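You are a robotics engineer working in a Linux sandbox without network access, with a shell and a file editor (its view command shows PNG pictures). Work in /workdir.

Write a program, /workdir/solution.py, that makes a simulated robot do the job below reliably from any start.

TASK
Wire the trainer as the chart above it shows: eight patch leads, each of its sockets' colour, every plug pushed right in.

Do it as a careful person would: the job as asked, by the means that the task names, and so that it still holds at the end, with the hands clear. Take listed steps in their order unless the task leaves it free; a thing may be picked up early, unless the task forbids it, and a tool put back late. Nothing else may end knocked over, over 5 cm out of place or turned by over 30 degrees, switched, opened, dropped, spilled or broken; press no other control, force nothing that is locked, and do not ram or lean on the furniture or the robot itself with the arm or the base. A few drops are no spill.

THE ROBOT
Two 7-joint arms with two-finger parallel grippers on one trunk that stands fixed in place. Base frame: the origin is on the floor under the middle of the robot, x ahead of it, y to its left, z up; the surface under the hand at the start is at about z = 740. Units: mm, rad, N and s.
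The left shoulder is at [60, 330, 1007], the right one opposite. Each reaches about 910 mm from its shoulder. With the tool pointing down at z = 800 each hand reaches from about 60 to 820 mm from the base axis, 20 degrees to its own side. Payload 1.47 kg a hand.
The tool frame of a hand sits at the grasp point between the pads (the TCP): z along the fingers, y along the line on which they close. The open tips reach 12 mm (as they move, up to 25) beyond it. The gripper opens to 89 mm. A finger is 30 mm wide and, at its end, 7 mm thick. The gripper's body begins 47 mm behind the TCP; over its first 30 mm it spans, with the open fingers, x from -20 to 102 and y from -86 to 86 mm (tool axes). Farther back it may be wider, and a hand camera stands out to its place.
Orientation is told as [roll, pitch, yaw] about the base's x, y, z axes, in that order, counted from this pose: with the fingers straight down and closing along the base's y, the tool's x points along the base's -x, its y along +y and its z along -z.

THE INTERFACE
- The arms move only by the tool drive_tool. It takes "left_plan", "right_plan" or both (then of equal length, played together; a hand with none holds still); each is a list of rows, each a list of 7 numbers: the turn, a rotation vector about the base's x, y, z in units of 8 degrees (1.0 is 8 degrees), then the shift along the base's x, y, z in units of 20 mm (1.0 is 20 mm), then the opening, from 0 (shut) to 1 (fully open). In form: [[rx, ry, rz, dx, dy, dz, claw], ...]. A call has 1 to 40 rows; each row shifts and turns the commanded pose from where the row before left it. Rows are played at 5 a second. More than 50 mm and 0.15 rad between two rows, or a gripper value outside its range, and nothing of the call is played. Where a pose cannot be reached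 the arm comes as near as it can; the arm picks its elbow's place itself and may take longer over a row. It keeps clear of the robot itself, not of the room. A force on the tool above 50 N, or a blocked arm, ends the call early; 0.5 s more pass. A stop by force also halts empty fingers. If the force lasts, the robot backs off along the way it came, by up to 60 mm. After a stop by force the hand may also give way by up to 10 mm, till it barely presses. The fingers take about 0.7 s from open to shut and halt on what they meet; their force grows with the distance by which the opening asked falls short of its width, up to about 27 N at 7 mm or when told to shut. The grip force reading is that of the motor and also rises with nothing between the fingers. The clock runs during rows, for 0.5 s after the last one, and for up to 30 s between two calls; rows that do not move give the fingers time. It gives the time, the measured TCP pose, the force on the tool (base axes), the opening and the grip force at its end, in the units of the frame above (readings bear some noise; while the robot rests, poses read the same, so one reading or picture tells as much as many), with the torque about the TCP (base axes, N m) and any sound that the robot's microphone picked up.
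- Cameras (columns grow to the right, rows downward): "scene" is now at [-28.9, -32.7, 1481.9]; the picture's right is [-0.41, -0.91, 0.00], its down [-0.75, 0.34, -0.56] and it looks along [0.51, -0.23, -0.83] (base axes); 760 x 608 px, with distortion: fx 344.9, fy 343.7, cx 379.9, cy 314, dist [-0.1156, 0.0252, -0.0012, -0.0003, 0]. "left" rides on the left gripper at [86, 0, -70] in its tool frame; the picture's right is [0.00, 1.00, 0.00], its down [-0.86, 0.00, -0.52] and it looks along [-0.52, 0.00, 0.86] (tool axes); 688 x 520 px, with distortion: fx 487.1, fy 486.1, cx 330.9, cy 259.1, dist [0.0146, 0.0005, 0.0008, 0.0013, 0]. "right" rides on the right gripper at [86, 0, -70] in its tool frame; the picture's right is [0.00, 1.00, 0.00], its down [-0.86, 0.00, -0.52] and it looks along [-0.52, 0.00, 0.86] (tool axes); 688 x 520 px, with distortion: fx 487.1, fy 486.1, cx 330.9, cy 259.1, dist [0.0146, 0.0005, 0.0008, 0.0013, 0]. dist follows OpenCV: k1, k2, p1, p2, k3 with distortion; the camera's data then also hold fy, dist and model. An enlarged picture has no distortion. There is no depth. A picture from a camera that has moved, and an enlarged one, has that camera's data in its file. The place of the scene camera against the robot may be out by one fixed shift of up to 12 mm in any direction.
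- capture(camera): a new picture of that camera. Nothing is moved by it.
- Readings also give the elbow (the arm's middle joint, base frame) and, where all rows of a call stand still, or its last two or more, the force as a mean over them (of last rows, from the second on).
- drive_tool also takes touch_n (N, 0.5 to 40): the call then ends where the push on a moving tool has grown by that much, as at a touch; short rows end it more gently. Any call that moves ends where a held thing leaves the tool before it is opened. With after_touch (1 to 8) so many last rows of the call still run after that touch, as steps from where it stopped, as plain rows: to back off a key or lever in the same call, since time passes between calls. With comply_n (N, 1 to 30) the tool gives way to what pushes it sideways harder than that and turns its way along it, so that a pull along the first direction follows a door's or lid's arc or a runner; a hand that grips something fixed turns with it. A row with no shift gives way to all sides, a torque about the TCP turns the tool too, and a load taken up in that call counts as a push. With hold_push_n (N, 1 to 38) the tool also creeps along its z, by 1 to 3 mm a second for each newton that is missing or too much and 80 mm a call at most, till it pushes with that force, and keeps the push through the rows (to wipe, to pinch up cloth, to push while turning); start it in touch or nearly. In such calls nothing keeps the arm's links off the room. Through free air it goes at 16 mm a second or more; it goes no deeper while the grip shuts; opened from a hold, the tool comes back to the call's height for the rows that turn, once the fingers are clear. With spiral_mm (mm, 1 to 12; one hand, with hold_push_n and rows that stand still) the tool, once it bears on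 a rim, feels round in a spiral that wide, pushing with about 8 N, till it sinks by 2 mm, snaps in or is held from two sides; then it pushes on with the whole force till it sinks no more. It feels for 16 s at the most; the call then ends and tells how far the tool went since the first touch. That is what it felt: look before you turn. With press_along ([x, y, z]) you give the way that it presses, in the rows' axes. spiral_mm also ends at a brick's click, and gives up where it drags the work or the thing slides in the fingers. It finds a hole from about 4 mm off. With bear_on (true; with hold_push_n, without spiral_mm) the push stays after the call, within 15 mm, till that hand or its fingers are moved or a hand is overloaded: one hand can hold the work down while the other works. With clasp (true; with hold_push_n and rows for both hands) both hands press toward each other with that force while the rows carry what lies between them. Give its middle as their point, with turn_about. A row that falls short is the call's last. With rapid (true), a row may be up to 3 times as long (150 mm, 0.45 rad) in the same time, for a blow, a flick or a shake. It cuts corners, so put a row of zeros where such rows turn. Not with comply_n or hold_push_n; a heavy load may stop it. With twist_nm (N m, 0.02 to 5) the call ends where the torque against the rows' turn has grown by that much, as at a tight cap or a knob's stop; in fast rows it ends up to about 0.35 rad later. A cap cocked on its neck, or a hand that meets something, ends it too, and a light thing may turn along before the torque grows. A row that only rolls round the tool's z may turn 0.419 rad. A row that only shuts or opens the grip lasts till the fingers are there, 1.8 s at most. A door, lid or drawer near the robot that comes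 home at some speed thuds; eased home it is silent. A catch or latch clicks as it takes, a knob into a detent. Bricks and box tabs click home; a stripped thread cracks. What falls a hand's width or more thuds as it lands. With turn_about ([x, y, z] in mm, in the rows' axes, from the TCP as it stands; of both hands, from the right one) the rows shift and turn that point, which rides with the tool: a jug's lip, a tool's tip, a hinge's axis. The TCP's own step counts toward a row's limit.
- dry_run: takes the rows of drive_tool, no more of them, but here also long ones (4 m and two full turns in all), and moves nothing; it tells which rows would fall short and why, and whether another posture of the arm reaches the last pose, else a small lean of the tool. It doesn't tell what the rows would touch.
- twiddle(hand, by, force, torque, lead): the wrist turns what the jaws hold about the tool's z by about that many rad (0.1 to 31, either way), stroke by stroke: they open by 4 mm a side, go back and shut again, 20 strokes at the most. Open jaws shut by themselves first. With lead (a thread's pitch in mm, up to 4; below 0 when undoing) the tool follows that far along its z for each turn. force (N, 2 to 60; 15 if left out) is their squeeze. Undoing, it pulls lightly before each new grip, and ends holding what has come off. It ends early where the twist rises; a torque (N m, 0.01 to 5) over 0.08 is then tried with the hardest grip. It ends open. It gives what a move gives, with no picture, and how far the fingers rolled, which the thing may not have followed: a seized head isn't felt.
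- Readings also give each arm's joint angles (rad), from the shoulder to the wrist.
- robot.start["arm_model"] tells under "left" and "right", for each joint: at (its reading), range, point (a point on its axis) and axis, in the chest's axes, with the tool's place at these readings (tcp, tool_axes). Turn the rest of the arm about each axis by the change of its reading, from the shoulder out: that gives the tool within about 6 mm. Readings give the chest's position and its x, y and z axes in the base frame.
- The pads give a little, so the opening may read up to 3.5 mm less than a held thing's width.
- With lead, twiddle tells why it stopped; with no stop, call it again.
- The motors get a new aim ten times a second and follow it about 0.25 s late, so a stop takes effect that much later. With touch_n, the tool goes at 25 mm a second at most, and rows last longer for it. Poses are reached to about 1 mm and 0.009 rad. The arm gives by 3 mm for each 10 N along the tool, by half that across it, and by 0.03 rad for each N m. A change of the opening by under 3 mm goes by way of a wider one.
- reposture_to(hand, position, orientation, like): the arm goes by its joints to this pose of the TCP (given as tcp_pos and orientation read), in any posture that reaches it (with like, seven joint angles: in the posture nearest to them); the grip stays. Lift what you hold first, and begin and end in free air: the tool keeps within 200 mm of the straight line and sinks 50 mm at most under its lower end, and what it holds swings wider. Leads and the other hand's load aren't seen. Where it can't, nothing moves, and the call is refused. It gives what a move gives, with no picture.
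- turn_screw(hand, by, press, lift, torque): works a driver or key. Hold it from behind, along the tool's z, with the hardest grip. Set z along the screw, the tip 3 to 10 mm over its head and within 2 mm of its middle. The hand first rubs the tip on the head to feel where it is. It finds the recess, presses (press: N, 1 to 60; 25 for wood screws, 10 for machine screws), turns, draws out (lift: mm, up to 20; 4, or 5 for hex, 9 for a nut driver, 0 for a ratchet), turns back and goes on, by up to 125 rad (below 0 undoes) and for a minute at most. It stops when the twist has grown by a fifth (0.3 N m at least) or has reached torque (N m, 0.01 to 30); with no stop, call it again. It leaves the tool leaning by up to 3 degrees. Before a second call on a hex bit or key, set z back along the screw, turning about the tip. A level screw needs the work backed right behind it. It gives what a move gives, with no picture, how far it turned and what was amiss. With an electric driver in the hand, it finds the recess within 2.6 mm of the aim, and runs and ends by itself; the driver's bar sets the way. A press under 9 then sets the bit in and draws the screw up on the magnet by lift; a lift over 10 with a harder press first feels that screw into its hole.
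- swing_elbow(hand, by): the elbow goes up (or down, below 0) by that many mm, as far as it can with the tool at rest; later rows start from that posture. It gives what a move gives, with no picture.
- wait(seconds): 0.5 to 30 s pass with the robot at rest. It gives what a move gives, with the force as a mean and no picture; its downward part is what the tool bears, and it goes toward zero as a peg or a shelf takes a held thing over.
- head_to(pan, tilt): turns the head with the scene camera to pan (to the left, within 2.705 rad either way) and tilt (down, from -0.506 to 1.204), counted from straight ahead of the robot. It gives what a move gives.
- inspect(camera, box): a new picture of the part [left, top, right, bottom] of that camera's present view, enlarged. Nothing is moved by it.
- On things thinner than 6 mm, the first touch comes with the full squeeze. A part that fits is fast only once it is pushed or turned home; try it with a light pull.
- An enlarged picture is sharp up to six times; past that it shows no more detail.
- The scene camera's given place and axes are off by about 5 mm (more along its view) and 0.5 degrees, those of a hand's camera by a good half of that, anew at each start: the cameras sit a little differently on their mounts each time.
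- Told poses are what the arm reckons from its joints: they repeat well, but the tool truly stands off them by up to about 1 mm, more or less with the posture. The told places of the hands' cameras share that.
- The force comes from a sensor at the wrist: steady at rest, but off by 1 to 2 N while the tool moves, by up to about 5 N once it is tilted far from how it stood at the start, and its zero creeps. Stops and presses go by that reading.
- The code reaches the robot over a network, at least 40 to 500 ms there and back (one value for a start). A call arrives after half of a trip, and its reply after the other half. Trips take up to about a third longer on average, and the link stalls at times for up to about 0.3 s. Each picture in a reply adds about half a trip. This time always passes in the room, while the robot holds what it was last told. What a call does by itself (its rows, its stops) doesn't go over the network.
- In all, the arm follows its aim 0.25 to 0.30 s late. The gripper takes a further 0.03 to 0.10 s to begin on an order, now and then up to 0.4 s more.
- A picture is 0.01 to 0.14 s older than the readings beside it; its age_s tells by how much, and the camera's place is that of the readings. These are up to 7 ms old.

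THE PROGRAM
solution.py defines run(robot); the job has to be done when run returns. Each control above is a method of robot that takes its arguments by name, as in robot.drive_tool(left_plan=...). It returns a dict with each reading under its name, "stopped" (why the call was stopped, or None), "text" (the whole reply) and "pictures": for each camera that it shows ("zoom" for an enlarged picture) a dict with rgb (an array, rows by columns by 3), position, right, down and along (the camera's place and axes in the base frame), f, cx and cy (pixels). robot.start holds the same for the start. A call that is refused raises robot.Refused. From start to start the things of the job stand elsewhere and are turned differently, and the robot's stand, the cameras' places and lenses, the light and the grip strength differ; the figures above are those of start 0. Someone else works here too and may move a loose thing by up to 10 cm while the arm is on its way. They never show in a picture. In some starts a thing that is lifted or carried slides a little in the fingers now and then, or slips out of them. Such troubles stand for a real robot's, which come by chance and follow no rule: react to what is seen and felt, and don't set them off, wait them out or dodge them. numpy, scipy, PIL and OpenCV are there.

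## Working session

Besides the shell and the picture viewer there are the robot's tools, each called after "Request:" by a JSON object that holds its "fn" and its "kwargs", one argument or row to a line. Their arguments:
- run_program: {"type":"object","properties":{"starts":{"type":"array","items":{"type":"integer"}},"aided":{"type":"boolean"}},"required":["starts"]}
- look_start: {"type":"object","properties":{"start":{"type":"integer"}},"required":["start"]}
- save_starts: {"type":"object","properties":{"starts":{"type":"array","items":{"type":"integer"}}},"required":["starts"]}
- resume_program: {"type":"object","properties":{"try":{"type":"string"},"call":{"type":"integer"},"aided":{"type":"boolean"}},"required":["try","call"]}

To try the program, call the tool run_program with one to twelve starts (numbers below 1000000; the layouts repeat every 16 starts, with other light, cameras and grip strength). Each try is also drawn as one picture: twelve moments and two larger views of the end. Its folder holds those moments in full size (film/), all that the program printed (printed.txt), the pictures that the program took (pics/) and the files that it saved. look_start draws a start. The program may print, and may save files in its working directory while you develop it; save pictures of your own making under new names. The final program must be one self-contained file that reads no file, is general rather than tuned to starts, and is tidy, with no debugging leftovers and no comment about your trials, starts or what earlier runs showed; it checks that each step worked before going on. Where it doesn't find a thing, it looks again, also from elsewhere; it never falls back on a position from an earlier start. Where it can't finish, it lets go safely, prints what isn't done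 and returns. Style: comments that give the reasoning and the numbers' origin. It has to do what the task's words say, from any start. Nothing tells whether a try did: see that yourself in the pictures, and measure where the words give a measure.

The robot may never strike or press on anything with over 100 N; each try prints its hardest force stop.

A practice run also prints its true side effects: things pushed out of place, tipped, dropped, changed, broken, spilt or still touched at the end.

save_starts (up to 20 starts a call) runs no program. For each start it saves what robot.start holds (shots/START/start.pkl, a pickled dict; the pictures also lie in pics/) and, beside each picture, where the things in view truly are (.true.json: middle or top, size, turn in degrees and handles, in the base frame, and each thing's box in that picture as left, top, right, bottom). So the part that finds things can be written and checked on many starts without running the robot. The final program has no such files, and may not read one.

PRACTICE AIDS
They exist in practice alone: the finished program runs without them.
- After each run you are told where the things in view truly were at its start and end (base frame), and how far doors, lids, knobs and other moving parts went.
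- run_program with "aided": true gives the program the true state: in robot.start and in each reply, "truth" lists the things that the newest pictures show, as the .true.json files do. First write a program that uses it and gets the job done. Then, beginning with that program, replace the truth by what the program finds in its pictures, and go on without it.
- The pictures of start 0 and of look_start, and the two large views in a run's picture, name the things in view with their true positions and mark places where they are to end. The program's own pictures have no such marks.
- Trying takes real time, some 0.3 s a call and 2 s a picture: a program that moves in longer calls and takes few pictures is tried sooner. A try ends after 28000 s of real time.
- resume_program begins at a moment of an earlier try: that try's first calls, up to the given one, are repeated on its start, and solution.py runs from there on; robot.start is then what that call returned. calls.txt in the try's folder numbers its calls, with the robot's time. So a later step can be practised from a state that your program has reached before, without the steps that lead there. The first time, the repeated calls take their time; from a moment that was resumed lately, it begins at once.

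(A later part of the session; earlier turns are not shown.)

```bash
cd /workdir && cat src/10_geometry.py src/20_arm.py src/30_camera.py
```

```text
import copy
import itertools
from collections import namedtuple

import numpy as np
import cv2
from scipy import ndimage
from scipy.optimize import least_squares
from scipy.spatial.transform import Rotation

UP = np.array([0.0, 0.0, 1.0])
TOOL_DOWN = np.diag([-1.0, 1.0, -1.0])   # tool axes (columns) at roll = pitch = yaw = 0
HANDS = ("left", "right")
OTHER, SIDE = {"left": "right", "right": "left"}, {"left": 1, "right": -1}
BENCH_Z = 740.0                          # from the task: where to begin seeking the trainer

# The trainer and its bench, measured from camera pictures (mm). The bench frame has its origin
# on the bench under the middle of the sloping face, x toward the wall, y to the left, z up.
PITCH, ROW_GAP, RING_R = 42.0, 84.0, 9.0
FACE_Z = 90.0                            # height of the face's middle
FACE_N = np.array([-1.0, 0.0, 1.0]) / np.sqrt(2)     # the face slopes at 45 degrees
FACE_UP = np.array([1.0, 0.0, 1.0]) / np.sqrt(2)
BOX_FRONT, BOX_BACK, BOX_SIDE, BOX_TOP = -68.0, 120.0, 184.0, 159.0
BENCH_FRONT, BENCH_BACK, BENCH_SIDE = -255.0, 240.0, 728.0
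# The chart is a board behind the trainer that leans back by 22 degrees.
CHART_FOOT, CHART_UP, CHART_SIDE = np.array([121.0, 0.0, 150.0]), np.array([0.375, 0.0, 0.927]), 210.0
# Sockets 0-7 are the upper row and 8-15 the lower one, each from left to right.
SOCKETS = np.array([FACE_Z * UP + row * ROW_GAP * FACE_UP + [0, (3.5 - i) * PITCH, 0]
                    for row in (0.5, -0.5) for i in range(8)])

# A plug, along its axis from the front face of its body (mm), measured from close pictures.
PIN_LEN, BODY_LEN, PLUG_LEN, BODY_R, TAIL_R = 16.0, 31.0, 42.0, 6.5, 2.8
CORD_LEN = 280.0

# The lower corner of a nearly shut finger pad on the camera's side, in the tool frame.
PAD_CORNER = np.array([15.0, 0.0, 25.0])
FULL_OPEN = 89.0


def unit(v):
    v = np.asarray(v, float)
    return v / np.linalg.norm(v, axis=-1, keepdims=True)


def turn(axis, degrees):
    return Rotation.from_rotvec(unit(axis) * np.radians(degrees)).as_matrix()


def angle_between(Ra, Rb):
    return Rotation.from_matrix(Ra @ Rb.T).magnitude()


def hold_frame(pin, back, slant):
    """Tool axes that hold a plug pointing along `pin`, with the hand on the side `back` of it
    and `slant` degrees between pin and fingers. The camera is then behind the plug."""
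    pin = unit(pin)
    back = unit(back - pin * (back @ pin))
    c, s = np.cos(np.radians(slant)), np.sin(np.radians(slant))
    z, x = c * pin - s * back, -s * pin - c * back
    return np.column_stack([x, np.cross(z, x), z])


def line_of_poses(a, b, step=15.0, step_rad=0.08):
    """Evenly spaced poses (position, axes) after a, up to and including b."""
    rv = Rotation.from_matrix(b[1] @ a[1].T).as_rotvec()
    n = max(1, int(np.ceil(max(np.linalg.norm(b[0] - a[0]) / step, np.linalg.norm(rv) / step_rad))))
    return [(a[0] + (b[0] - a[0]) * k / n, Rotation.from_rotvec(rv * k / n).as_matrix() @ a[1])
            for k in range(1, n + 1)]


def eased(path):
    """The poses of successive rows, each step spread over one second, and that twice. A hanging lead
    is a pendulum with a period of about a second, which such a move leaves at rest.
    The path may turn about one axis only."""
    steps = np.array([[*(b[0] - a[0]), *Rotation.from_matrix(b[1] @ a[1].T).as_rotvec()] for a, b in zip(path, path[1:])])
    second = np.ones(5) / 5
    sums = np.cumsum([np.convolve(np.convolve(s, second), second) for s in steps.T], axis=1).T
    return path[:1] + [(path[0][0] + s[:3], Rotation.from_rotvec(s[3:]).as_matrix() @ path[0][1]) for s in sums]


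class Bench:
    """Where the bench frame lies in the robot's base frame."""

    def __init__(self, origin, yaw):
        self.origin, self.yaw = np.array(origin, float), float(yaw)
        self.axes = turn(UP, np.degrees(yaw))

    def point(self, p):
        return self.origin + np.asarray(p, float) @ self.axes.T

    def way(self, d):
        return np.asarray(d, float) @ self.axes.T

    def local(self, p):
        return (np.asarray(p, float) - self.origin) @ self.axes

    @staticmethod
    def trainer_gap(q):
        """Distance of bench-frame points from the trainer's case (negative inside)."""
        over_face = (q - FACE_Z * UP) @ FACE_N
        profile = np.maximum.reduce([over_face, BOX_FRONT - q[..., 0], q[..., 0] - BOX_BACK,
                                     q[..., 2] - BOX_TOP])
        side = np.abs(q[..., 1]) - BOX_SIDE
        return np.where((profile > 0) & (side > 0), np.hypot(profile, side), np.maximum(profile, side))

    def gap(self, p):
        """Distance of base-frame points from bench top, trainer, chart, back wall and left wall."""
        q = self.local(p)
        chart = np.hypot(np.maximum((q - CHART_FOOT) @ np.cross(CHART_UP, [0, 1, 0]), 0),
                         np.maximum(np.abs(q[..., 1]) - CHART_SIDE, 0))
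        return np.minimum.reduce([q[..., 2], BENCH_BACK - 10 - q[..., 0], BENCH_SIDE - q[..., 1],
                                  self.trainer_gap(q), chart - 10])


class Arm:
    """Kinematics of one arm from robot.start["arm_model"], with spheres for its bulk.

    drive_tool solves the joints locally and stalls at a joint's end, so postures are chosen here."""

    # Spheres: (index of the joint that carries it, offset from that joint's point with all joints
    # at zero, radius). The radii are generous guesses from the scene camera's view of the arm.
    LINK_BALLS = [(1, (0, 0, 110), 68), (1, (0, 0, 200), 62), (3, (0, 0, 0), 100),
                  (3, (-77, 0, 95), 68), (3, (-77, 0, 180), 55), (3, (-77, 0, 260), 62),
                  (4, (0, 0, 0), 80), (5, (-76, 0, 0), 58), (5, (-76, 0, 60), 48)]
    # Spheres in the tool frame: flange, body, cable box, knuckles, camera and its bracket, fingers.
    HAND_BALLS = [((0, 0, -140), 42), ((0, 22, -100), 38), ((0, -22, -100), 38),
                  ((0, 50, -125), 25), ((0, -50, -125), 25), ((0, 30, -55), 22), ((0, -30, -55), 22),
                  ((86, 0, -72), 22), ((60, 0, -105), 16), ((0, 0, -15), 20), ((0, 0, 10), 10)]

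    def __init__(self, start, hand):
        model, chest = start["arm_model"][hand], np.array(start["chest position"], float)
        self.hand = hand
        self.limits = np.array(model["range"], float)
        # Beyond these the wrist folds into the forearm, and the forearm into the upper arm.
        self.limits[5, 1] = min(self.limits[5, 1], 2.45)
        self.limits[3, 1] = min(self.limits[3, 1], 3.0)
        self._set(np.array(model["point"]) + chest, unit(model["axis"]), np.array(model["tcp"]) + chest,
                  Rotation.from_matrix(np.array(model["tool_axes"]).T).as_matrix())
        tcp, axes, points, joint_axes, _ = self.chain(-np.array([model["at"]], float))
        self._set(points[0], joint_axes[0], tcp[0], axes[0])
        self.shoulder = self.points[0]
        self.radii = np.array([b[2] for b in self.LINK_BALLS] + [b[1] for b in self.HAND_BALLS], float)
        self.rng = np.random.default_rng(1)

    def _set(self, points, axes, tcp, tool):
        self.points, self.axes, self.tcp, self.tool = points, axes, tcp, tool
        self.skew = [np.cross(np.eye(3), a) for a in axes]

    def chain(self, Q):
        """For postures Q (n x 7): TCP, tool axes, joint points, joint axes and link rotations."""
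        R, t = np.broadcast_to(np.eye(3), (len(Q), 3, 3)), np.zeros((len(Q), 3))
        points, axes, links = [], [], []
        sin, cos = np.sin(Q), np.cos(Q)
        for i, K in enumerate(self.skew):
            p = R @ self.points[i] + t
            points.append(p)
            axes.append(R @ self.axes[i])
            R = R @ (np.eye(3) + sin[:, i, None, None] * K + (1 - cos[:, i, None, None]) * (K @ K))
            t = p - R @ self.points[i]
            links.append(R)
        return R @ self.tcp + t, R @ self.tool, np.stack(points, 1), np.stack(axes, 1), links

    def pose(self, q):
        tcp, axes = self.chain(np.array([q], float))[:2]
        return tcp[0], axes[0]

    def balls(self, Q):
        tcp, axes, points, _, links = self.chain(Q)
        return np.stack([points[:, j] + links[j] @ np.array(o, float) for j, o, _ in self.LINK_BALLS]
                        + [tcp + axes @ np.array(o, float) for o, _ in self.HAND_BALLS], 1)

    @staticmethod
    def _jacobian(tcp, points, axes):
        # Lengths count in units of 300 mm, so that they weigh about as much as radians.
        return np.concatenate([np.cross(axes, tcp[:, None] - points) / 300, axes], 2).transpose(0, 2, 1)

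    def solve(self, pose, Q, rounds=40):
        """Damped least squares from each posture of Q. Returns the postures and which arrived."""
        Q = np.array(Q, float)
        low, high = self.limits[:, 0] + 0.06, self.limits[:, 1] - 0.06
        for _ in range(rounds + 1):
            tcp, R, points, axes, _ = self.chain(Q)
            miss = np.hstack([(pose[0] - tcp) / 300,
                              Rotation.from_matrix(pose[1] @ R.transpose(0, 2, 1)).as_rotvec()])
            size = np.linalg.norm(miss, axis=1, keepdims=True)
            if size.max() < 5e-4:
                break
            J = self._jacobian(tcp, points, axes)
            # A joint near its end is moved less, and the spare freedom is used to lead it away.
            near = np.clip(1 - (high - Q) / 0.4, 0, 1) - np.clip(1 - (Q - low) / 0.4, 0, 1)
            away = -0.25 * near * np.abs(near) * np.minimum(1, 8 * size)
            W = J * (1.02 - np.abs(near) ** 2)[:, None]
            want = miss * np.minimum(1, 0.5 / (size + 1e-9)) - (J @ away[..., None])[..., 0]
            dual = np.linalg.solve(W @ J.transpose(0, 2, 1) + 4e-4 * np.eye(6), want[..., None])
            step = away + (W.transpose(0, 2, 1) @ dual)[..., 0]
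            Q = np.clip(Q + step / np.maximum(1, np.abs(step).max(1, keepdims=True) / 0.6), low, high)
        return Q, size[:, 0] < 2e-3

    def postures(self, pose, near=None, count=72):
        """A spread of postures that reach the pose."""
        if np.linalg.norm(pose[0] - 247 * pose[1][:, 2] - self.shoulder) > 725:
            return np.zeros((0, 7))     # the wrist, 247 mm behind the TCP, is out of reach
        seeds = self.rng.uniform([-2.6, -1.2, -2.6, 1.0, -3, -1.3, -3], [2.6, 1.2, 2.6, 2.5, 3, 1.9, 3], (count, 7))
        if near is not None:
            seeds[:count // 3] = near + self.rng.normal(size=(count // 3, 7)) * 0.45
            seeds[0] = near
        Q, ok = self.solve(pose, np.clip(seeds, *self.limits.T))
        return Q[ok]

    def follow(self, Q, poses):
        """Carry postures along a line of poses. Returns all steps (poses x n x 7) and which got through."""
        steps, good = [], np.ones(len(Q), bool)
        for pose in poses:
            nxt, ok = self.solve(pose, Q, 8)
            good &= ok & (np.abs(nxt - Q).max(1) < 0.45)
            Q = nxt
            steps.append(Q)
        return np.array(steps), good

    def strain(self, Q):
        """A cost that grows near the ends of the joints and near singular postures."""
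        tcp, _, points, axes, _ = self.chain(Q)
        weakest = np.linalg.svd(self._jacobian(tcp, points, axes), compute_uv=False)[:, -1]
        room = np.minimum(Q - self.limits[:, 0], self.limits[:, 1] - Q)
        return (6 * (np.clip(1 - room / 0.45, 0, 1) ** 2).sum(1)
                + 8 * np.clip(1 - weakest / 0.25, 0, 1) ** 2)

    def clearance(self, Q, bench, other=None):
        """Per posture: how far the links, and how far the hand, stay from the room and the robot."""
        B, r, n = self.balls(Q), self.radii, len(self.LINK_BALLS)
        gap = bench.gap(B) if bench is not None else B[..., 2] - 900
        # The mast of the head stands at x = -100; the arm's own column is under its shoulder.
        gap = np.minimum(gap, np.hypot(B[..., 0] + 100, B[..., 1]) - np.where(B[..., 2] > 1350, 130, 60))
        column = B[:, 3:] - self.shoulder
        column[..., 2] = np.maximum(column[..., 2], 0)
        gap[:, 3:] = np.minimum(gap[:, 3:], np.linalg.norm(column, axis=2) - 85)
        upper = np.linalg.norm(B[:, 6:, None] - B[:, None, :3], axis=3) - r[:3]
        gap[:, 6:] = np.minimum(gap[:, 6:], upper.min(2))
        fore = np.linalg.norm(B[:, n:, None] - B[:, None, 3:6], axis=3) - r[3:6]
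        gap[:, n:] = np.minimum(gap[:, n:], fore.min(2) + 10)
        if other is not None:
            gap = np.minimum(gap, (np.linalg.norm(B[:, :, None] - other[0], axis=3) - other[1]).min(2) - 15)
        gap -= r
        return gap[:, :n].min(1), gap[:, n:].min(1)

    def bulk(self, q):
        """Centres and radii of the whole arm at a posture, as an obstacle for the other one."""
        column = self.shoulder + np.outer([0, -120, -240], UP)
        return np.vstack([self.balls(np.array([q], float))[0], column]), np.r_[self.radii, 105, 70, 70]


class View:
    """One picture with its camera's place, for going between pixels and the base frame."""

    def __init__(self, picture):
        self.rgb = np.asarray(picture["rgb"], np.uint8)
        self.eye = np.array(picture["position"], float)
        self.axes = np.column_stack([picture["right"], picture["down"], picture["along"]]).astype(float)
        self.K = np.array([[picture["f"], 0, picture["cx"]],
                           [0, picture.get("fy", picture["f"]), picture["cy"]], [0, 0, 1.0]])
        self.dist = np.array(picture.get("dist", np.zeros(5)), float)
        self.size = np.array(self.rgb.shape[1::-1])
        self.fingers = []       # corners of the solids of the camera's own gripper
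        self._colours = None

    def project(self, points):
        p = (np.asarray(points, float) - self.eye) @ self.axes
        n = p[..., :2] / np.maximum(p[..., 2:], 1e-3)
        r2 = np.minimum((n ** 2).sum(-1, keepdims=True), 3.0)
        k1, k2, p1, p2, k3 = self.dist
        x, y = n[..., :1], n[..., 1:]
        n = n * (1 + r2 * (k1 + r2 * (k2 + r2 * k3))) + (r2 < 3.0) * np.concatenate(
            [2 * p1 * x * y + p2 * (r2 + 2 * x * x), p1 * (r2 + 2 * y * y) + 2 * p2 * x * y], -1)
        return np.clip(n * np.diag(self.K)[:2] + self.K[:2, 2], -1e4, 1e4)

    def shows(self, points, margin=0):
        uv = self.project(points)
        return ((uv >= margin) & (uv <= self.size - 1 - margin)).all(-1)

    def rays(self, pixels):
        n = cv2.undistortPoints(np.asarray(pixels, float).reshape(-1, 1, 2), self.K, self.dist)[:, 0]
        return unit(np.column_stack([n, np.ones(len(n))]) @ self.axes.T)

    def on_plane(self, pixels, point, normal=UP):
        d = self.rays(pixels)
        return self.eye + d * (((point - self.eye) @ normal) / (d @ normal))[:, None]

    def sample(self, image, points):
        """Values of an image at the pixels of base-frame points (a x b x 3); 0 outside it."""
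        uv = self.project(points).astype(np.float32)
        return cv2.remap(image, uv[..., 0], uv[..., 1], cv2.INTER_LINEAR)

    def colours(self):
        """For each lead colour, how surely (0 to 1) each pixel has it."""
        if self._colours is None:
            self._colours = colour_maps(self.rgb)
        return self._colours


# Hue (degrees), hue tolerance and least saturation of each colour. Bench, walls and the trainer's
# case stay under these saturations once the picture's colour cast is taken out.
COLOURS = {"red": (0, 22, 0.42), "yellow": (47, 17, 0.45), "green": (140, 35, 0.33), "blue": (217, 20, 0.52)}


def colour_maps(rgb):
    image = cv2.GaussianBlur(rgb.astype(np.float32), (0, 0), 0.7)
    few = image[::6, ::6].reshape(-1, 3)
    few = few[(few.min(1) > 0.55 * few.max(1)) & (few.max(1) > 50)]
    if len(few) > 100:
        grey = np.median(few / few.mean(1, keepdims=True), axis=0)
        image = image / grey.astype(np.float32) ** 0.7
    hue, sat, val = cv2.split(cv2.cvtColor(image / 255, cv2.COLOR_RGB2HSV))
    lit = np.clip((val - 0.09) / 0.05, 0, 1)
    return {name: (np.clip((tol - np.abs((hue - h + 180) % 360 - 180)) / 8 + 0.5, 0, 1)
                   * np.clip((sat - s) / 0.24 + 0.5, 0, 1) * lit).astype(np.float32)
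            for name, (h, tol, s) in COLOURS.items()}


class Mount:
    """The true place of a hand camera on its gripper. The told one is out by a few mm, which is
    more than a socket allows; the open fingers, whose place is known, show by how much."""

    def __init__(self, picture, pose):
        view = View(picture)
        self.eye, self.axes = (view.eye - pose[0]) @ pose[1], pose[1].T @ view.axes
        self.known = False

    def view(self, picture, pose, width):
        view = View(picture)
        view.eye, view.axes = pose[0] + pose[1] @ self.eye, pose[1] @ self.axes
        tip = 25 - 13 * (width / FULL_OPEN) ** 3        # the fingers swing back as they open
        view.fingers = [pose[0] + np.array([(x, side * (width / 2 + y), tip - z) for x in (-16, 16)
                                            for y, z in ((-1, -1), (8, -1), (24, 42), (-6, 42), (24, 70), (-6, 70))])
                        @ pose[1].T for side in (-1, 1)]
        return view

    @staticmethod
    def finger_edges(width):
        """Outline edges of the open fingers in the tool frame: two ends and a point off the finger.
        They are the fingertip, the pad's end and the pad's far side."""
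        edges = []
        for s in (-1, 1):
            y = s * width / 2
            edges += [((15.0, y + s * 3, 11.4), (15.0, y + s * 6, 11.4), (15.0, y + s * 4, 20)),
                      ((6.0, y, 11.4), (-9.0, y, 11.4), (0, y - s * 8, 11.4)),
                      ((-14.5, y, 5.0), (-14.5, y, -7.0), (-14.5, y - s * 8, 0))]
        return np.array(edges)

    def learn(self, picture, width):
        """Fit place and roll to the fingers' outline. False if the background is too dark for it."""
        view = View(picture)
        grey = cv2.GaussianBlur(view.rgb.max(2).astype(np.float32), (0, 0), 0.8)
        edges = self.finger_edges(width)
        along = np.linspace(0, 1, 9)[:, None]

        def outline(x):
            view.eye, view.axes = self.eye + x[:3], self.axes @ turn(UP, x[3])
            uv = view.project(edges)
            normal = unit((uv[:, 1] - uv[:, 0])[:, ::-1] * [1, -1])
            normal *= np.sign(((uv[:, 2] - uv[:, 0]) * normal).sum(1))[:, None]
            return uv[:, None, 0] + along * (uv[:, None, 1] - uv[:, None, 0]), normal

        def pick(image, uv):
            return cv2.remap(image, *uv.astype(np.float32).transpose(2, 0, 1), cv2.INTER_LINEAR)

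        # A coarse search for the offset that puts dark inside the outline and light outside it.
        dark = cv2.GaussianBlur((grey < 0.5 * np.percentile(grey, 60)).astype(np.float32), (0, 0), 2.0)
        normal = outline(np.zeros(4))[1]
        steps = np.arange(-7, 7.1, 0.7)
        tries = np.array([self.axes @ (a, b, c) for a in steps for b in steps for c in steps[::2]])
        uv = view.project(edges[None, :, :2].mean(2) - tries[:, None])
        x = np.r_[tries[(pick(dark, uv - 3 * normal) - pick(dark, uv + 3 * normal)).sum(1).argmax()], 0]
        for span in (7, 4):
            spots, normal = outline(x)
            t = np.arange(-span, span + 0.1, 0.5)
            uv = (spots[:, :, None] + t[:, None] * normal[:, None, None]).reshape(-1, len(t), 2)
            slope = np.gradient(pick(grey, uv), axis=1)
            weight = np.clip(slope - 0.6 * slope.max(1, keepdims=True), 0, None) + 1e-9
            found = ((uv * weight[..., None]).sum(1) / weight.sum(1, keepdims=True)).reshape(spots.shape)
            sharp = (slope.max(1) > 3).reshape(spots.shape[:2])

            def misfit(x):
                spots, normal = outline(x)
                return np.r_[(((spots - found) * normal[:, None]).sum(2) * sharp).ravel(), x[3]]

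            fit = least_squares(misfit, x, loss="soft_l1", f_scale=0.5)
            x = fit.x
        good = sharp & (np.abs(fit.fun[:-1]).reshape(sharp.shape) < 1.2)
        if good.sum(1).min() < 5:
            return False
        self.eye, self.axes, self.known = self.eye + x[:3], self.axes @ turn(UP, x[3]), True
        return True
```

```bash
cd /workdir && cat src/40_trainer.py src/45_plugs.py
```

```text
def round_blobs(view):
    """Pixel centres of the filled round patches of any lead colour."""
    found = []
    for chance in view.colours().values():
        for outline in cv2.findContours((chance > 0.5).astype(np.uint8), cv2.RETR_EXTERNAL, cv2.CHAIN_APPROX_NONE)[0]:
            if len(outline) >= 10:
                centre, (a, b), _ = cv2.fitEllipse(outline)
                if a * b > 8 and min(a, b) > 0.5 * max(a, b) \
                        and abs(cv2.contourArea(outline) / (np.pi * a * b / 4) - 1) < 0.12:
                    found.append(centre)
    return np.array(found).reshape(-1, 2)


def find_trainer(view, bench_z):
    """The bench frame from the grid of sockets in a wide picture, or None."""
    blobs = round_blobs(view)
    if len(blobs) < 12:
        return None
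    # Every blob is tried as every socket, at each turn of the trainer.
    best = (0, None, None)
    for yaw in np.radians(np.arange(-45, 46, 3)):
        grid = Bench(np.zeros(3), yaw).point(SOCKETS)
        origins = np.vstack([view.on_plane(blobs, (bench_z + g[2]) * UP) - g for g in grid])
        gaps = np.linalg.norm(view.project(origins[:, None] + grid)[:, :, None] - blobs, axis=3).min(2)
        gaps *= np.linalg.norm(origins - view.eye, axis=1)[:, None] / view.K[0, 0]
        score = np.clip(15 - gaps, 0, None).sum(1)
        if score.max() > best[0]:
            best = (score.max(), origins[score.argmax()], yaw)
    if best[1] is None:
        return None
    x = np.r_[best[1], best[2]]
    for limit in (15, 6):
        gaps = np.linalg.norm(view.project(Bench(x[:3], x[3]).point(SOCKETS))[:, None] - blobs, axis=2)
        seen = gaps.min(1) * np.linalg.norm(x[:3] - view.eye) / view.K[0, 0] < limit
        # With an end column unseen the grid could as well lie one pitch further on.
        if seen.sum() < 12 or not seen[[0, 8]].any() or not seen[[7, 15]].any():
            return None
        match = blobs[gaps.argmin(1)[seen]]
        x = least_squares(lambda x: (view.project(Bench(x[:3], x[3]).point(SOCKETS[seen])) - match).ravel(),
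                          x, loss="soft_l1", x_scale=[1, 1, 1, 0.01]).x
    return Bench(x[:3], x[3])


def socket_colours(view, bench):
    """The colour of each socket's ring, None where it is hidden."""
    t = np.linspace(0, 2 * np.pi, 16, endpoint=False)[:, None]
    rings = bench.point(SOCKETS[:, None] + 5.8 * (np.cos(t) * FACE_UP + np.sin(t) * [0, 1, 0]))
    share = np.array([view.sample(chance, rings).mean(1) for chance in view.colours().values()])
    return [list(COLOURS)[s.argmax()] if s.max() > 0.55 else None for s in share.T]


def face_patch(view, bench, image, centre, half, step):
    """A square of the trainer's face, seen straight on: rows go up the slope, columns to the left."""
    t = np.arange(-half, half + step / 2, step)
    return view.sample(image, bench.point(centre + t[:, None, None] * FACE_UP + t[None, :, None] * [0, 1, 0])), t


def find_ring(view, bench, socket, colour, reach=9.0):
    """Where a socket's ring lies on the face as this picture shows it (bench frame), or None.
    A lead or a finger may cover up to about a third of its rim."""
    step = 0.3
    if colour is None or not view.shows(bench.point(SOCKETS[socket]), 20):
        return None
    patch, t = face_patch(view, bench, view.colours()[colour], SOCKETS[socket], reach + 13, step)
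    k = np.arange(-40, 41) * step
    r = np.hypot(k[:, None], k)
    band, beyond = (r > 4.0) & (r < RING_R - 0.5), (r > RING_R + 0.7) & (r < 12)
    score = cv2.filter2D(patch, -1, (band / band.sum() - beyond / beyond.sum()).astype(np.float32))
    score[np.hypot(t[:, None], t) > reach] = -1
    if score.max() < 0.45:
        return None
    centre = np.array(np.unravel_index(score.argmax(), score.shape), float)
    # The rim, where the colour falls to half, is sampled all round and a circle is fitted to it.
    a = np.linspace(0, 2 * np.pi, 60, endpoint=False)
    ways, radii = np.column_stack([np.cos(a), np.sin(a)]), np.arange(RING_R - 2.4, RING_R + 2.41, 0.2)
    spokes = ndimage.map_coordinates(patch, (centre + ways[:, None] * radii[:, None] / step).transpose(2, 0, 1), order=1)
    clean = (spokes[:, :4].min(1) > 0.6) & (spokes[:, -4:].max(1) < 0.3)
    if clean.sum() < 36:
        return None
    rim = radii[0] + 0.2 * ((spokes > 0.5).sum(1) - 0.5)
    fit = least_squares(lambda x: (ways @ x[:2] + x[2] - rim)[clean], [0, 0, RING_R], loss="cauchy", f_scale=0.2)
    if (np.abs(fit.fun) < 0.4).sum() < 34 or abs(fit.x[2] - RING_R) > 0.9:
        return None
    up, left = t[0] + centre * step + fit.x[:2]
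    return SOCKETS[socket] + up * FACE_UP + [0, left, 0]


def ring_pixels(view, bench, colours, sockets=range(16), reach=9.0):
    """{socket: pixel} for the rings that a hand camera's picture shows clearly."""
    rings = {s: find_ring(view, bench, s, colours[s], reach) for s in sockets}
    return {s: view.project(bench.point(p)) for s, p in rings.items() if p is not None}


def refit_bench(bench, sightings, free_yaw=True):
    """The bench frame that best fits [(view, {socket: pixel})], held lightly to the old one."""
    def misfit(x):
        trial = Bench(x[:3], x[3])
        off = [(view.project(trial.point(SOCKETS[list(seen)])) - np.array(list(seen.values()))).ravel()
               for view, seen in sightings if seen]
        return np.concatenate(off + [(x[:3] - bench.origin) * 0.05, [(x[3] - bench.yaw) * (5 if free_yaw else 500)]])

    x = least_squares(misfit, np.r_[bench.origin, bench.yaw], loss="soft_l1", x_scale=[1, 1, 1, 0.01]).x
    return Bench(x[:3], x[3])


def read_chart(view, bench, colours):
    """The (upper socket, lower socket) pairs that the chart joins, or None if it can't be read.

    The chart draws the sockets as two rows of eight dots in the trainer's order, and each lead as
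    a straight line in its colour. It is read in its own plane, at 1 mm a pixel."""
    left, up = np.arange(230, -230, -1.0), np.arange(330, 0, -1.0)
    board = bench.point(CHART_FOOT + up[:, None, None] * CHART_UP + left[None, :, None] * [0, 1, 0])
    maps = {name: view.sample(chance, board) for name, chance in view.colours().items()}
    disc = cv2.getStructuringElement(cv2.MORPH_ELLIPSE, (17, 17)).astype(np.float32)
    dots = []
    for name, chance in maps.items():
        # Lines fill under half of a 17 mm disc, even where they cross. The key's bars pass for
        # dots, but they come below the sixteen real ones.
        labels, n = ndimage.label(cv2.filter2D(chance, -1, disc / disc.sum()) > 0.6)
        dots += [(*ndimage.center_of_mass(labels == k), name) for k in range(1, n + 1)]
    dots.sort(key=lambda d: d[0])
    if len(dots) < 16:
        return None
    dots = sorted(dots[:8], key=lambda d: d[1]) + sorted(dots[8:16], key=lambda d: d[1])
    if [d[2] for d in dots] != list(colours):
        return None
    pairs, t = [], np.linspace(0.15, 0.85, 50)[:, None]
    for upper in range(8):
        drawn = {}
        near = ndimage.maximum_filter(maps[colours[upper]], 5)
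        for lower in range(8, 16):
            if colours[lower] == colours[upper]:
                line = np.array(dots[upper][:2]) * (1 - t) + np.array(dots[lower][:2]) * t
                drawn[lower] = (ndimage.map_coordinates(near, line.T, order=1) > 0.2).mean()
        lower = max(drawn, key=drawn.get)
        if drawn.pop(lower) < 0.75 or max(drawn.values(), default=0) > 0.6:
            return None
        pairs.append((upper, lower))
    return pairs if len({lower for _, lower in pairs}) == 8 else None


class Plug:
    """A plug: its colour, the middle of its body's front face and the way its pin points."""

    def __init__(self, colour, face, pin, outline=1.0):
        self.colour, self.face, self.pin = colour, np.array(face, float), unit(pin)
        self.outline = outline      # share of its outline that the picture showed clearly
        self.crowding = 0.0

    def at(self, behind):
        return self.face - np.multiply.outer(behind, self.pin)

    def rims(self):
        """Points on the rims of body and cone; the plug's outline is their hull."""
        t = np.linspace(0, 2 * np.pi, 20, endpoint=False)[:, None]
        side = unit(np.cross(self.pin, [0.01, 0.02, 1]))
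        ring = np.cos(t) * side + np.sin(t) * np.cross(side, self.pin)
        return np.vstack([self.at(0) + BODY_R * ring, self.at(BODY_LEN) + BODY_R * ring,
                          self.at(PLUG_LEN) + TAIL_R * ring])


def fit_plug(view, place, x, spread, reaches=(3.5, 2.0, 1.5)):
    """Fit the outline of the plug place(x) to its colour's edges. x is held to its first value
    within `spread`; `reaches` (mm) is how far edges are sought in each round. Returns x and the plug."""
    first = x = np.array(x, float)
    plug = place(x)
    chance = view.colours()[plug.colour]
    scale = view.K[0, 0] / ((plug.at(15) - view.eye) @ view.axes[:, 2])      # pixels to the mm
    for reach in reaches:
        uv = view.project(place(x).rims())
        hull = cv2.convexHull(uv.astype(np.float32), returnPoints=False)[:, 0]
        sides = uv[np.roll(hull, -1)] - uv[hull]
        ends = np.r_[0, np.cumsum(np.linalg.norm(sides, axis=1))]
        along = (np.arange(80) + 0.5) / 80 * ends[-1]
        k = np.searchsorted(ends, along) - 1
        share = ((along - ends[k]) / (ends[k + 1] - ends[k]))[:, None]

        def outline(x):
            uv = view.project(place(x).rims())
            return uv[hull[k]] * (1 - share) + uv[np.roll(hull, -1)[k]] * share

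        spots = outline(x)
        normal = unit(sides[k][:, ::-1] * [1, -1])
        normal *= np.sign(((spots - spots.mean(0)) * normal).sum(1))[:, None]
        t = np.linspace(-1, 1, 29) * max(reach * scale, 3.0)
        profile = cv2.remap(chance, *(spots[:, None] + t[:, None] * normal[:, None]).astype(np.float32)
                            .transpose(2, 0, 1), cv2.INTER_LINEAR)
        # Only stretches with the colour inside and none outside count: the cord, or another
        # plug of the same colour, spoils the rest.
        clean = (profile[:, :3].min(1) > 0.55) & (profile[:, -3:].max(1) < 0.35)
        edge = t[0] + (t[1] - t[0]) * (np.clip(2 * profile - 0.5, 0, 1).sum(1) - 0.5)
        found = spots + edge[:, None] * normal

        def misfit(v):
            # The last unknown widens the outline all round, as blur does to a patch of colour.
            off = (((outline(v[:-1]) - found) * normal).sum(1) + v[-1]) / max(0.4 * scale, 0.7)
            return np.r_[off * clean, (v[:-1] - first) / spread, v[-1] / 0.5]

        fit = least_squares(misfit, np.r_[x, 0], loss="soft_l1", max_nfev=12)
        x = fit.x[:-1]
    plug = place(x)
    plug.outline = (clean & (np.abs(fit.fun[:80]) < 2)).mean()
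    return x, plug


def hull_mask(view, solids):
    """The pixels covered by convex solids, each given by its corners."""
    mask = np.zeros(view.rgb.shape[:2], np.uint8)
    for corners in solids:
        corners = corners[(corners - view.eye) @ view.axes[:, 2] > 5]
        if len(corners) > 2:
            cv2.fillConvexPoly(mask, cv2.convexHull(view.project(corners).astype(np.int32)), 1)
    return mask


def hidden_mask(view, bench, plugged):
    """Where a picture doesn't show the bench top: trainer, plugs in it, chart and own fingers."""
    profile = [(BOX_FRONT, 0), (BOX_FRONT, 23), (68, BOX_TOP), (BOX_BACK, BOX_TOP), (BOX_BACK, 0)]
    solids = [bench.point([(x, y, z) for x, z in profile for y in np.linspace(-BOX_SIDE, BOX_SIDE, 9)]),
              bench.point([CHART_FOOT + u * CHART_UP + [0, y, 0] for u in np.linspace(0, 330, 9)
                           for y in np.linspace(-CHART_SIDE, CHART_SIDE, 9)])]
    solids += [bench.point(Plug(None, SOCKETS[s], -FACE_N).rims()) for s in plugged]
    return hull_mask(view, solids + view.fingers)


def lying_plugs(view, bench, plugged=(), colours=COLOURS):
    """The plugs that lie on the bench in a picture."""
    x, y = np.meshgrid(np.arange(BENCH_FRONT - 40, BENCH_BACK, 1.0), np.arange(-650, 650, 1.0), indexing="ij")
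    plane = bench.point(np.stack([x, y, np.full_like(x, BODY_R)], -1))
    uv = view.project(plane).astype(np.float32)
    free = 1 - hidden_mask(view, bench, plugged)
    # Points of a plug seen from above (mm behind its face, mm to the side): body and cone, and
    # round about it. What differs between its two ends tells which way it points.
    body = [(a, s) for a in range(2, 31, 4) for s in (-4, 0, 4)]
    rear = [(a, s) for a in (34, 37) for s in (-2, 2)] + [(a, 0) for a in (40, 43, 46)]
    around = [(a, s) for a in range(3, 31, 5) for s in (-11, 11)]
    bare = [(-6, s) for s in (-4, 0, 4)] + [(-9, 0), (-12, 0)] + [(a, s) for a in (41, 45) for s in (-7, 7)]
    points = np.array(body + rear + around + bare, float) - [BODY_LEN / 2, 0]
    weights = np.concatenate([[w / len(p)] * len(p) for p, w in ((body, 0.7), (rear, 0.3), (around, -0.3), (bare, -0.3))])
    angles = np.radians(np.arange(0, 360, 7.5))
    ways = np.column_stack([np.cos(angles), np.sin(angles)])
    offsets = np.rint(-points[:, :1] * ways[:, None] + points[:, 1:] * ways[:, None, ::-1] * [-1, 1]).astype(int)
    plugs = []
    for colour in colours:
        flat = cv2.remap(view.colours()[colour] * free, uv[..., 0], uv[..., 1], cv2.INTER_LINEAR)
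        thick = cv2.blur(flat, (7, 7)) > 0.7        # a cord alone is too thin for this
        cells = np.argwhere(thick[::2, ::2]) * 2
        if not 0 < len(cells) < 20000:
            continue
        flat = np.pad(flat, 45)
        score = np.array([flat[cells[:, :1] + o[:, 0] + 45, cells[:, 1:] + o[:, 1] + 45] @ weights for o in offsets])
        best, taken = score.max(0), []
        for k in np.argsort(-best):
            if best[k] < 0.6:
                break
            middle = plane[tuple(cells[k])]
            if any(np.linalg.norm(p.at(np.arange(-4, 44, 3.0)) - middle, axis=1).min() < 9.5 for p in taken):
                continue

            def place(v):
                pin = bench.way([np.cos(v[2]), np.sin(v[2]), 0])
                return Plug(colour, middle + [v[0], v[1], 0] + pin * BODY_LEN / 2, pin)

            taken.append(fit_plug(view, place, [0, 0, angles[score[:, k].argmax()]], [3, 3, 0.15])[1])
        plugs += [p for p in taken if p.outline > 0.4]
    return plugs


def tied_to(view, plug, others):
    """For each of the other plugs, whether its colour runs on to it from a plug in the picture."""
    if not others:
        return []
    # Grown by about 4 mm, a cord is still in one piece where another one crosses it.
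    grow = int(4 * view.K[0, 0] / np.linalg.norm(plug.face - view.eye)) * 2 + 1
    parts = ndimage.label(cv2.dilate((view.colours()[plug.colour] > 0.4).astype(np.uint8), np.ones((grow, grow))))[0]
    labels = [set(parts[hull_mask(view, [p.rims()]) > 0]) - {0} for p in [plug] + others]
    return [int(bool(labels[0] & own)) for own in labels[1:]]


def gripped_plug(view, pose, likely):
    """How a plug sits in the fingers (tool axes), or None if it can't be made out. `likely` gives
    its place along its own axis, which the camera can't tell, as it sees the plug nearly end-on.

    Two arcs show on the hand's side: the rim of the body's face, as the first sharp edge beyond the
    body, and the end of the tail, which is lighter than the cone below it."""
    back, side = np.cross(likely.pin, [0, 1, 0]), np.array([0, 1.0, 0])
    image = cv2.GaussianBlur(view.rgb.astype(np.float32), (0, 0), 0.8)
    shifts, asides, t = np.arange(-10, 10, 0.1), np.arange(-1.5, 1.6, 0.25), np.linspace(-0.9, 0.9, 15)[:, None]

    def arcs(behind, radius):
        points = (likely.at(behind) + radius * (np.cos(t) * back + np.sin(t) * side)
                  + shifts[:, None, None, None] * back + asides[:, None, None] * side)
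        return view.sample(image, pose[0] + points.reshape(len(shifts), -1, 3) @ pose[1].T).reshape(points.shape)

    def step(values, reach):
        return np.roll(values, -reach, 0) - np.roll(values, reach, 0)

    rim = np.percentile(np.linalg.norm(step(arcs(0, BODY_R), 4), axis=3), 35, axis=2)[5:-5].max(1)
    peaks = np.flatnonzero((rim == ndimage.maximum_filter1d(rim, 15)) & (rim > max(22, 0.3 * rim.max())))
    if not len(peaks):
        return None
    front = shifts[5 + peaks[0]]
    light = np.log(arcs(PLUG_LEN, TAIL_R).max(3) + 10).mean(2)
    # Taking off the broad change leaves the sharp one, without the shading of the cone.
    end = (step(light, 9) / 3 - step(light, 3))[10:-10].max(1)
    end *= np.exp(-((shifts[10:-10] + 0.5 * front) / 7) ** 2)
    rear = shifts[10 + end.argmax()] if end.max() > 0.02 else 0.0
    DEV_log("gripped", "front %.1f (%.0f) rear %.1f (%.3f)" % (front, rim[peaks[0]], rear, end.max()))  # DEV
    face = likely.face + front * back
    return Plug(likely.colour, face, face - likely.at(PLUG_LEN) - rear * back)
```

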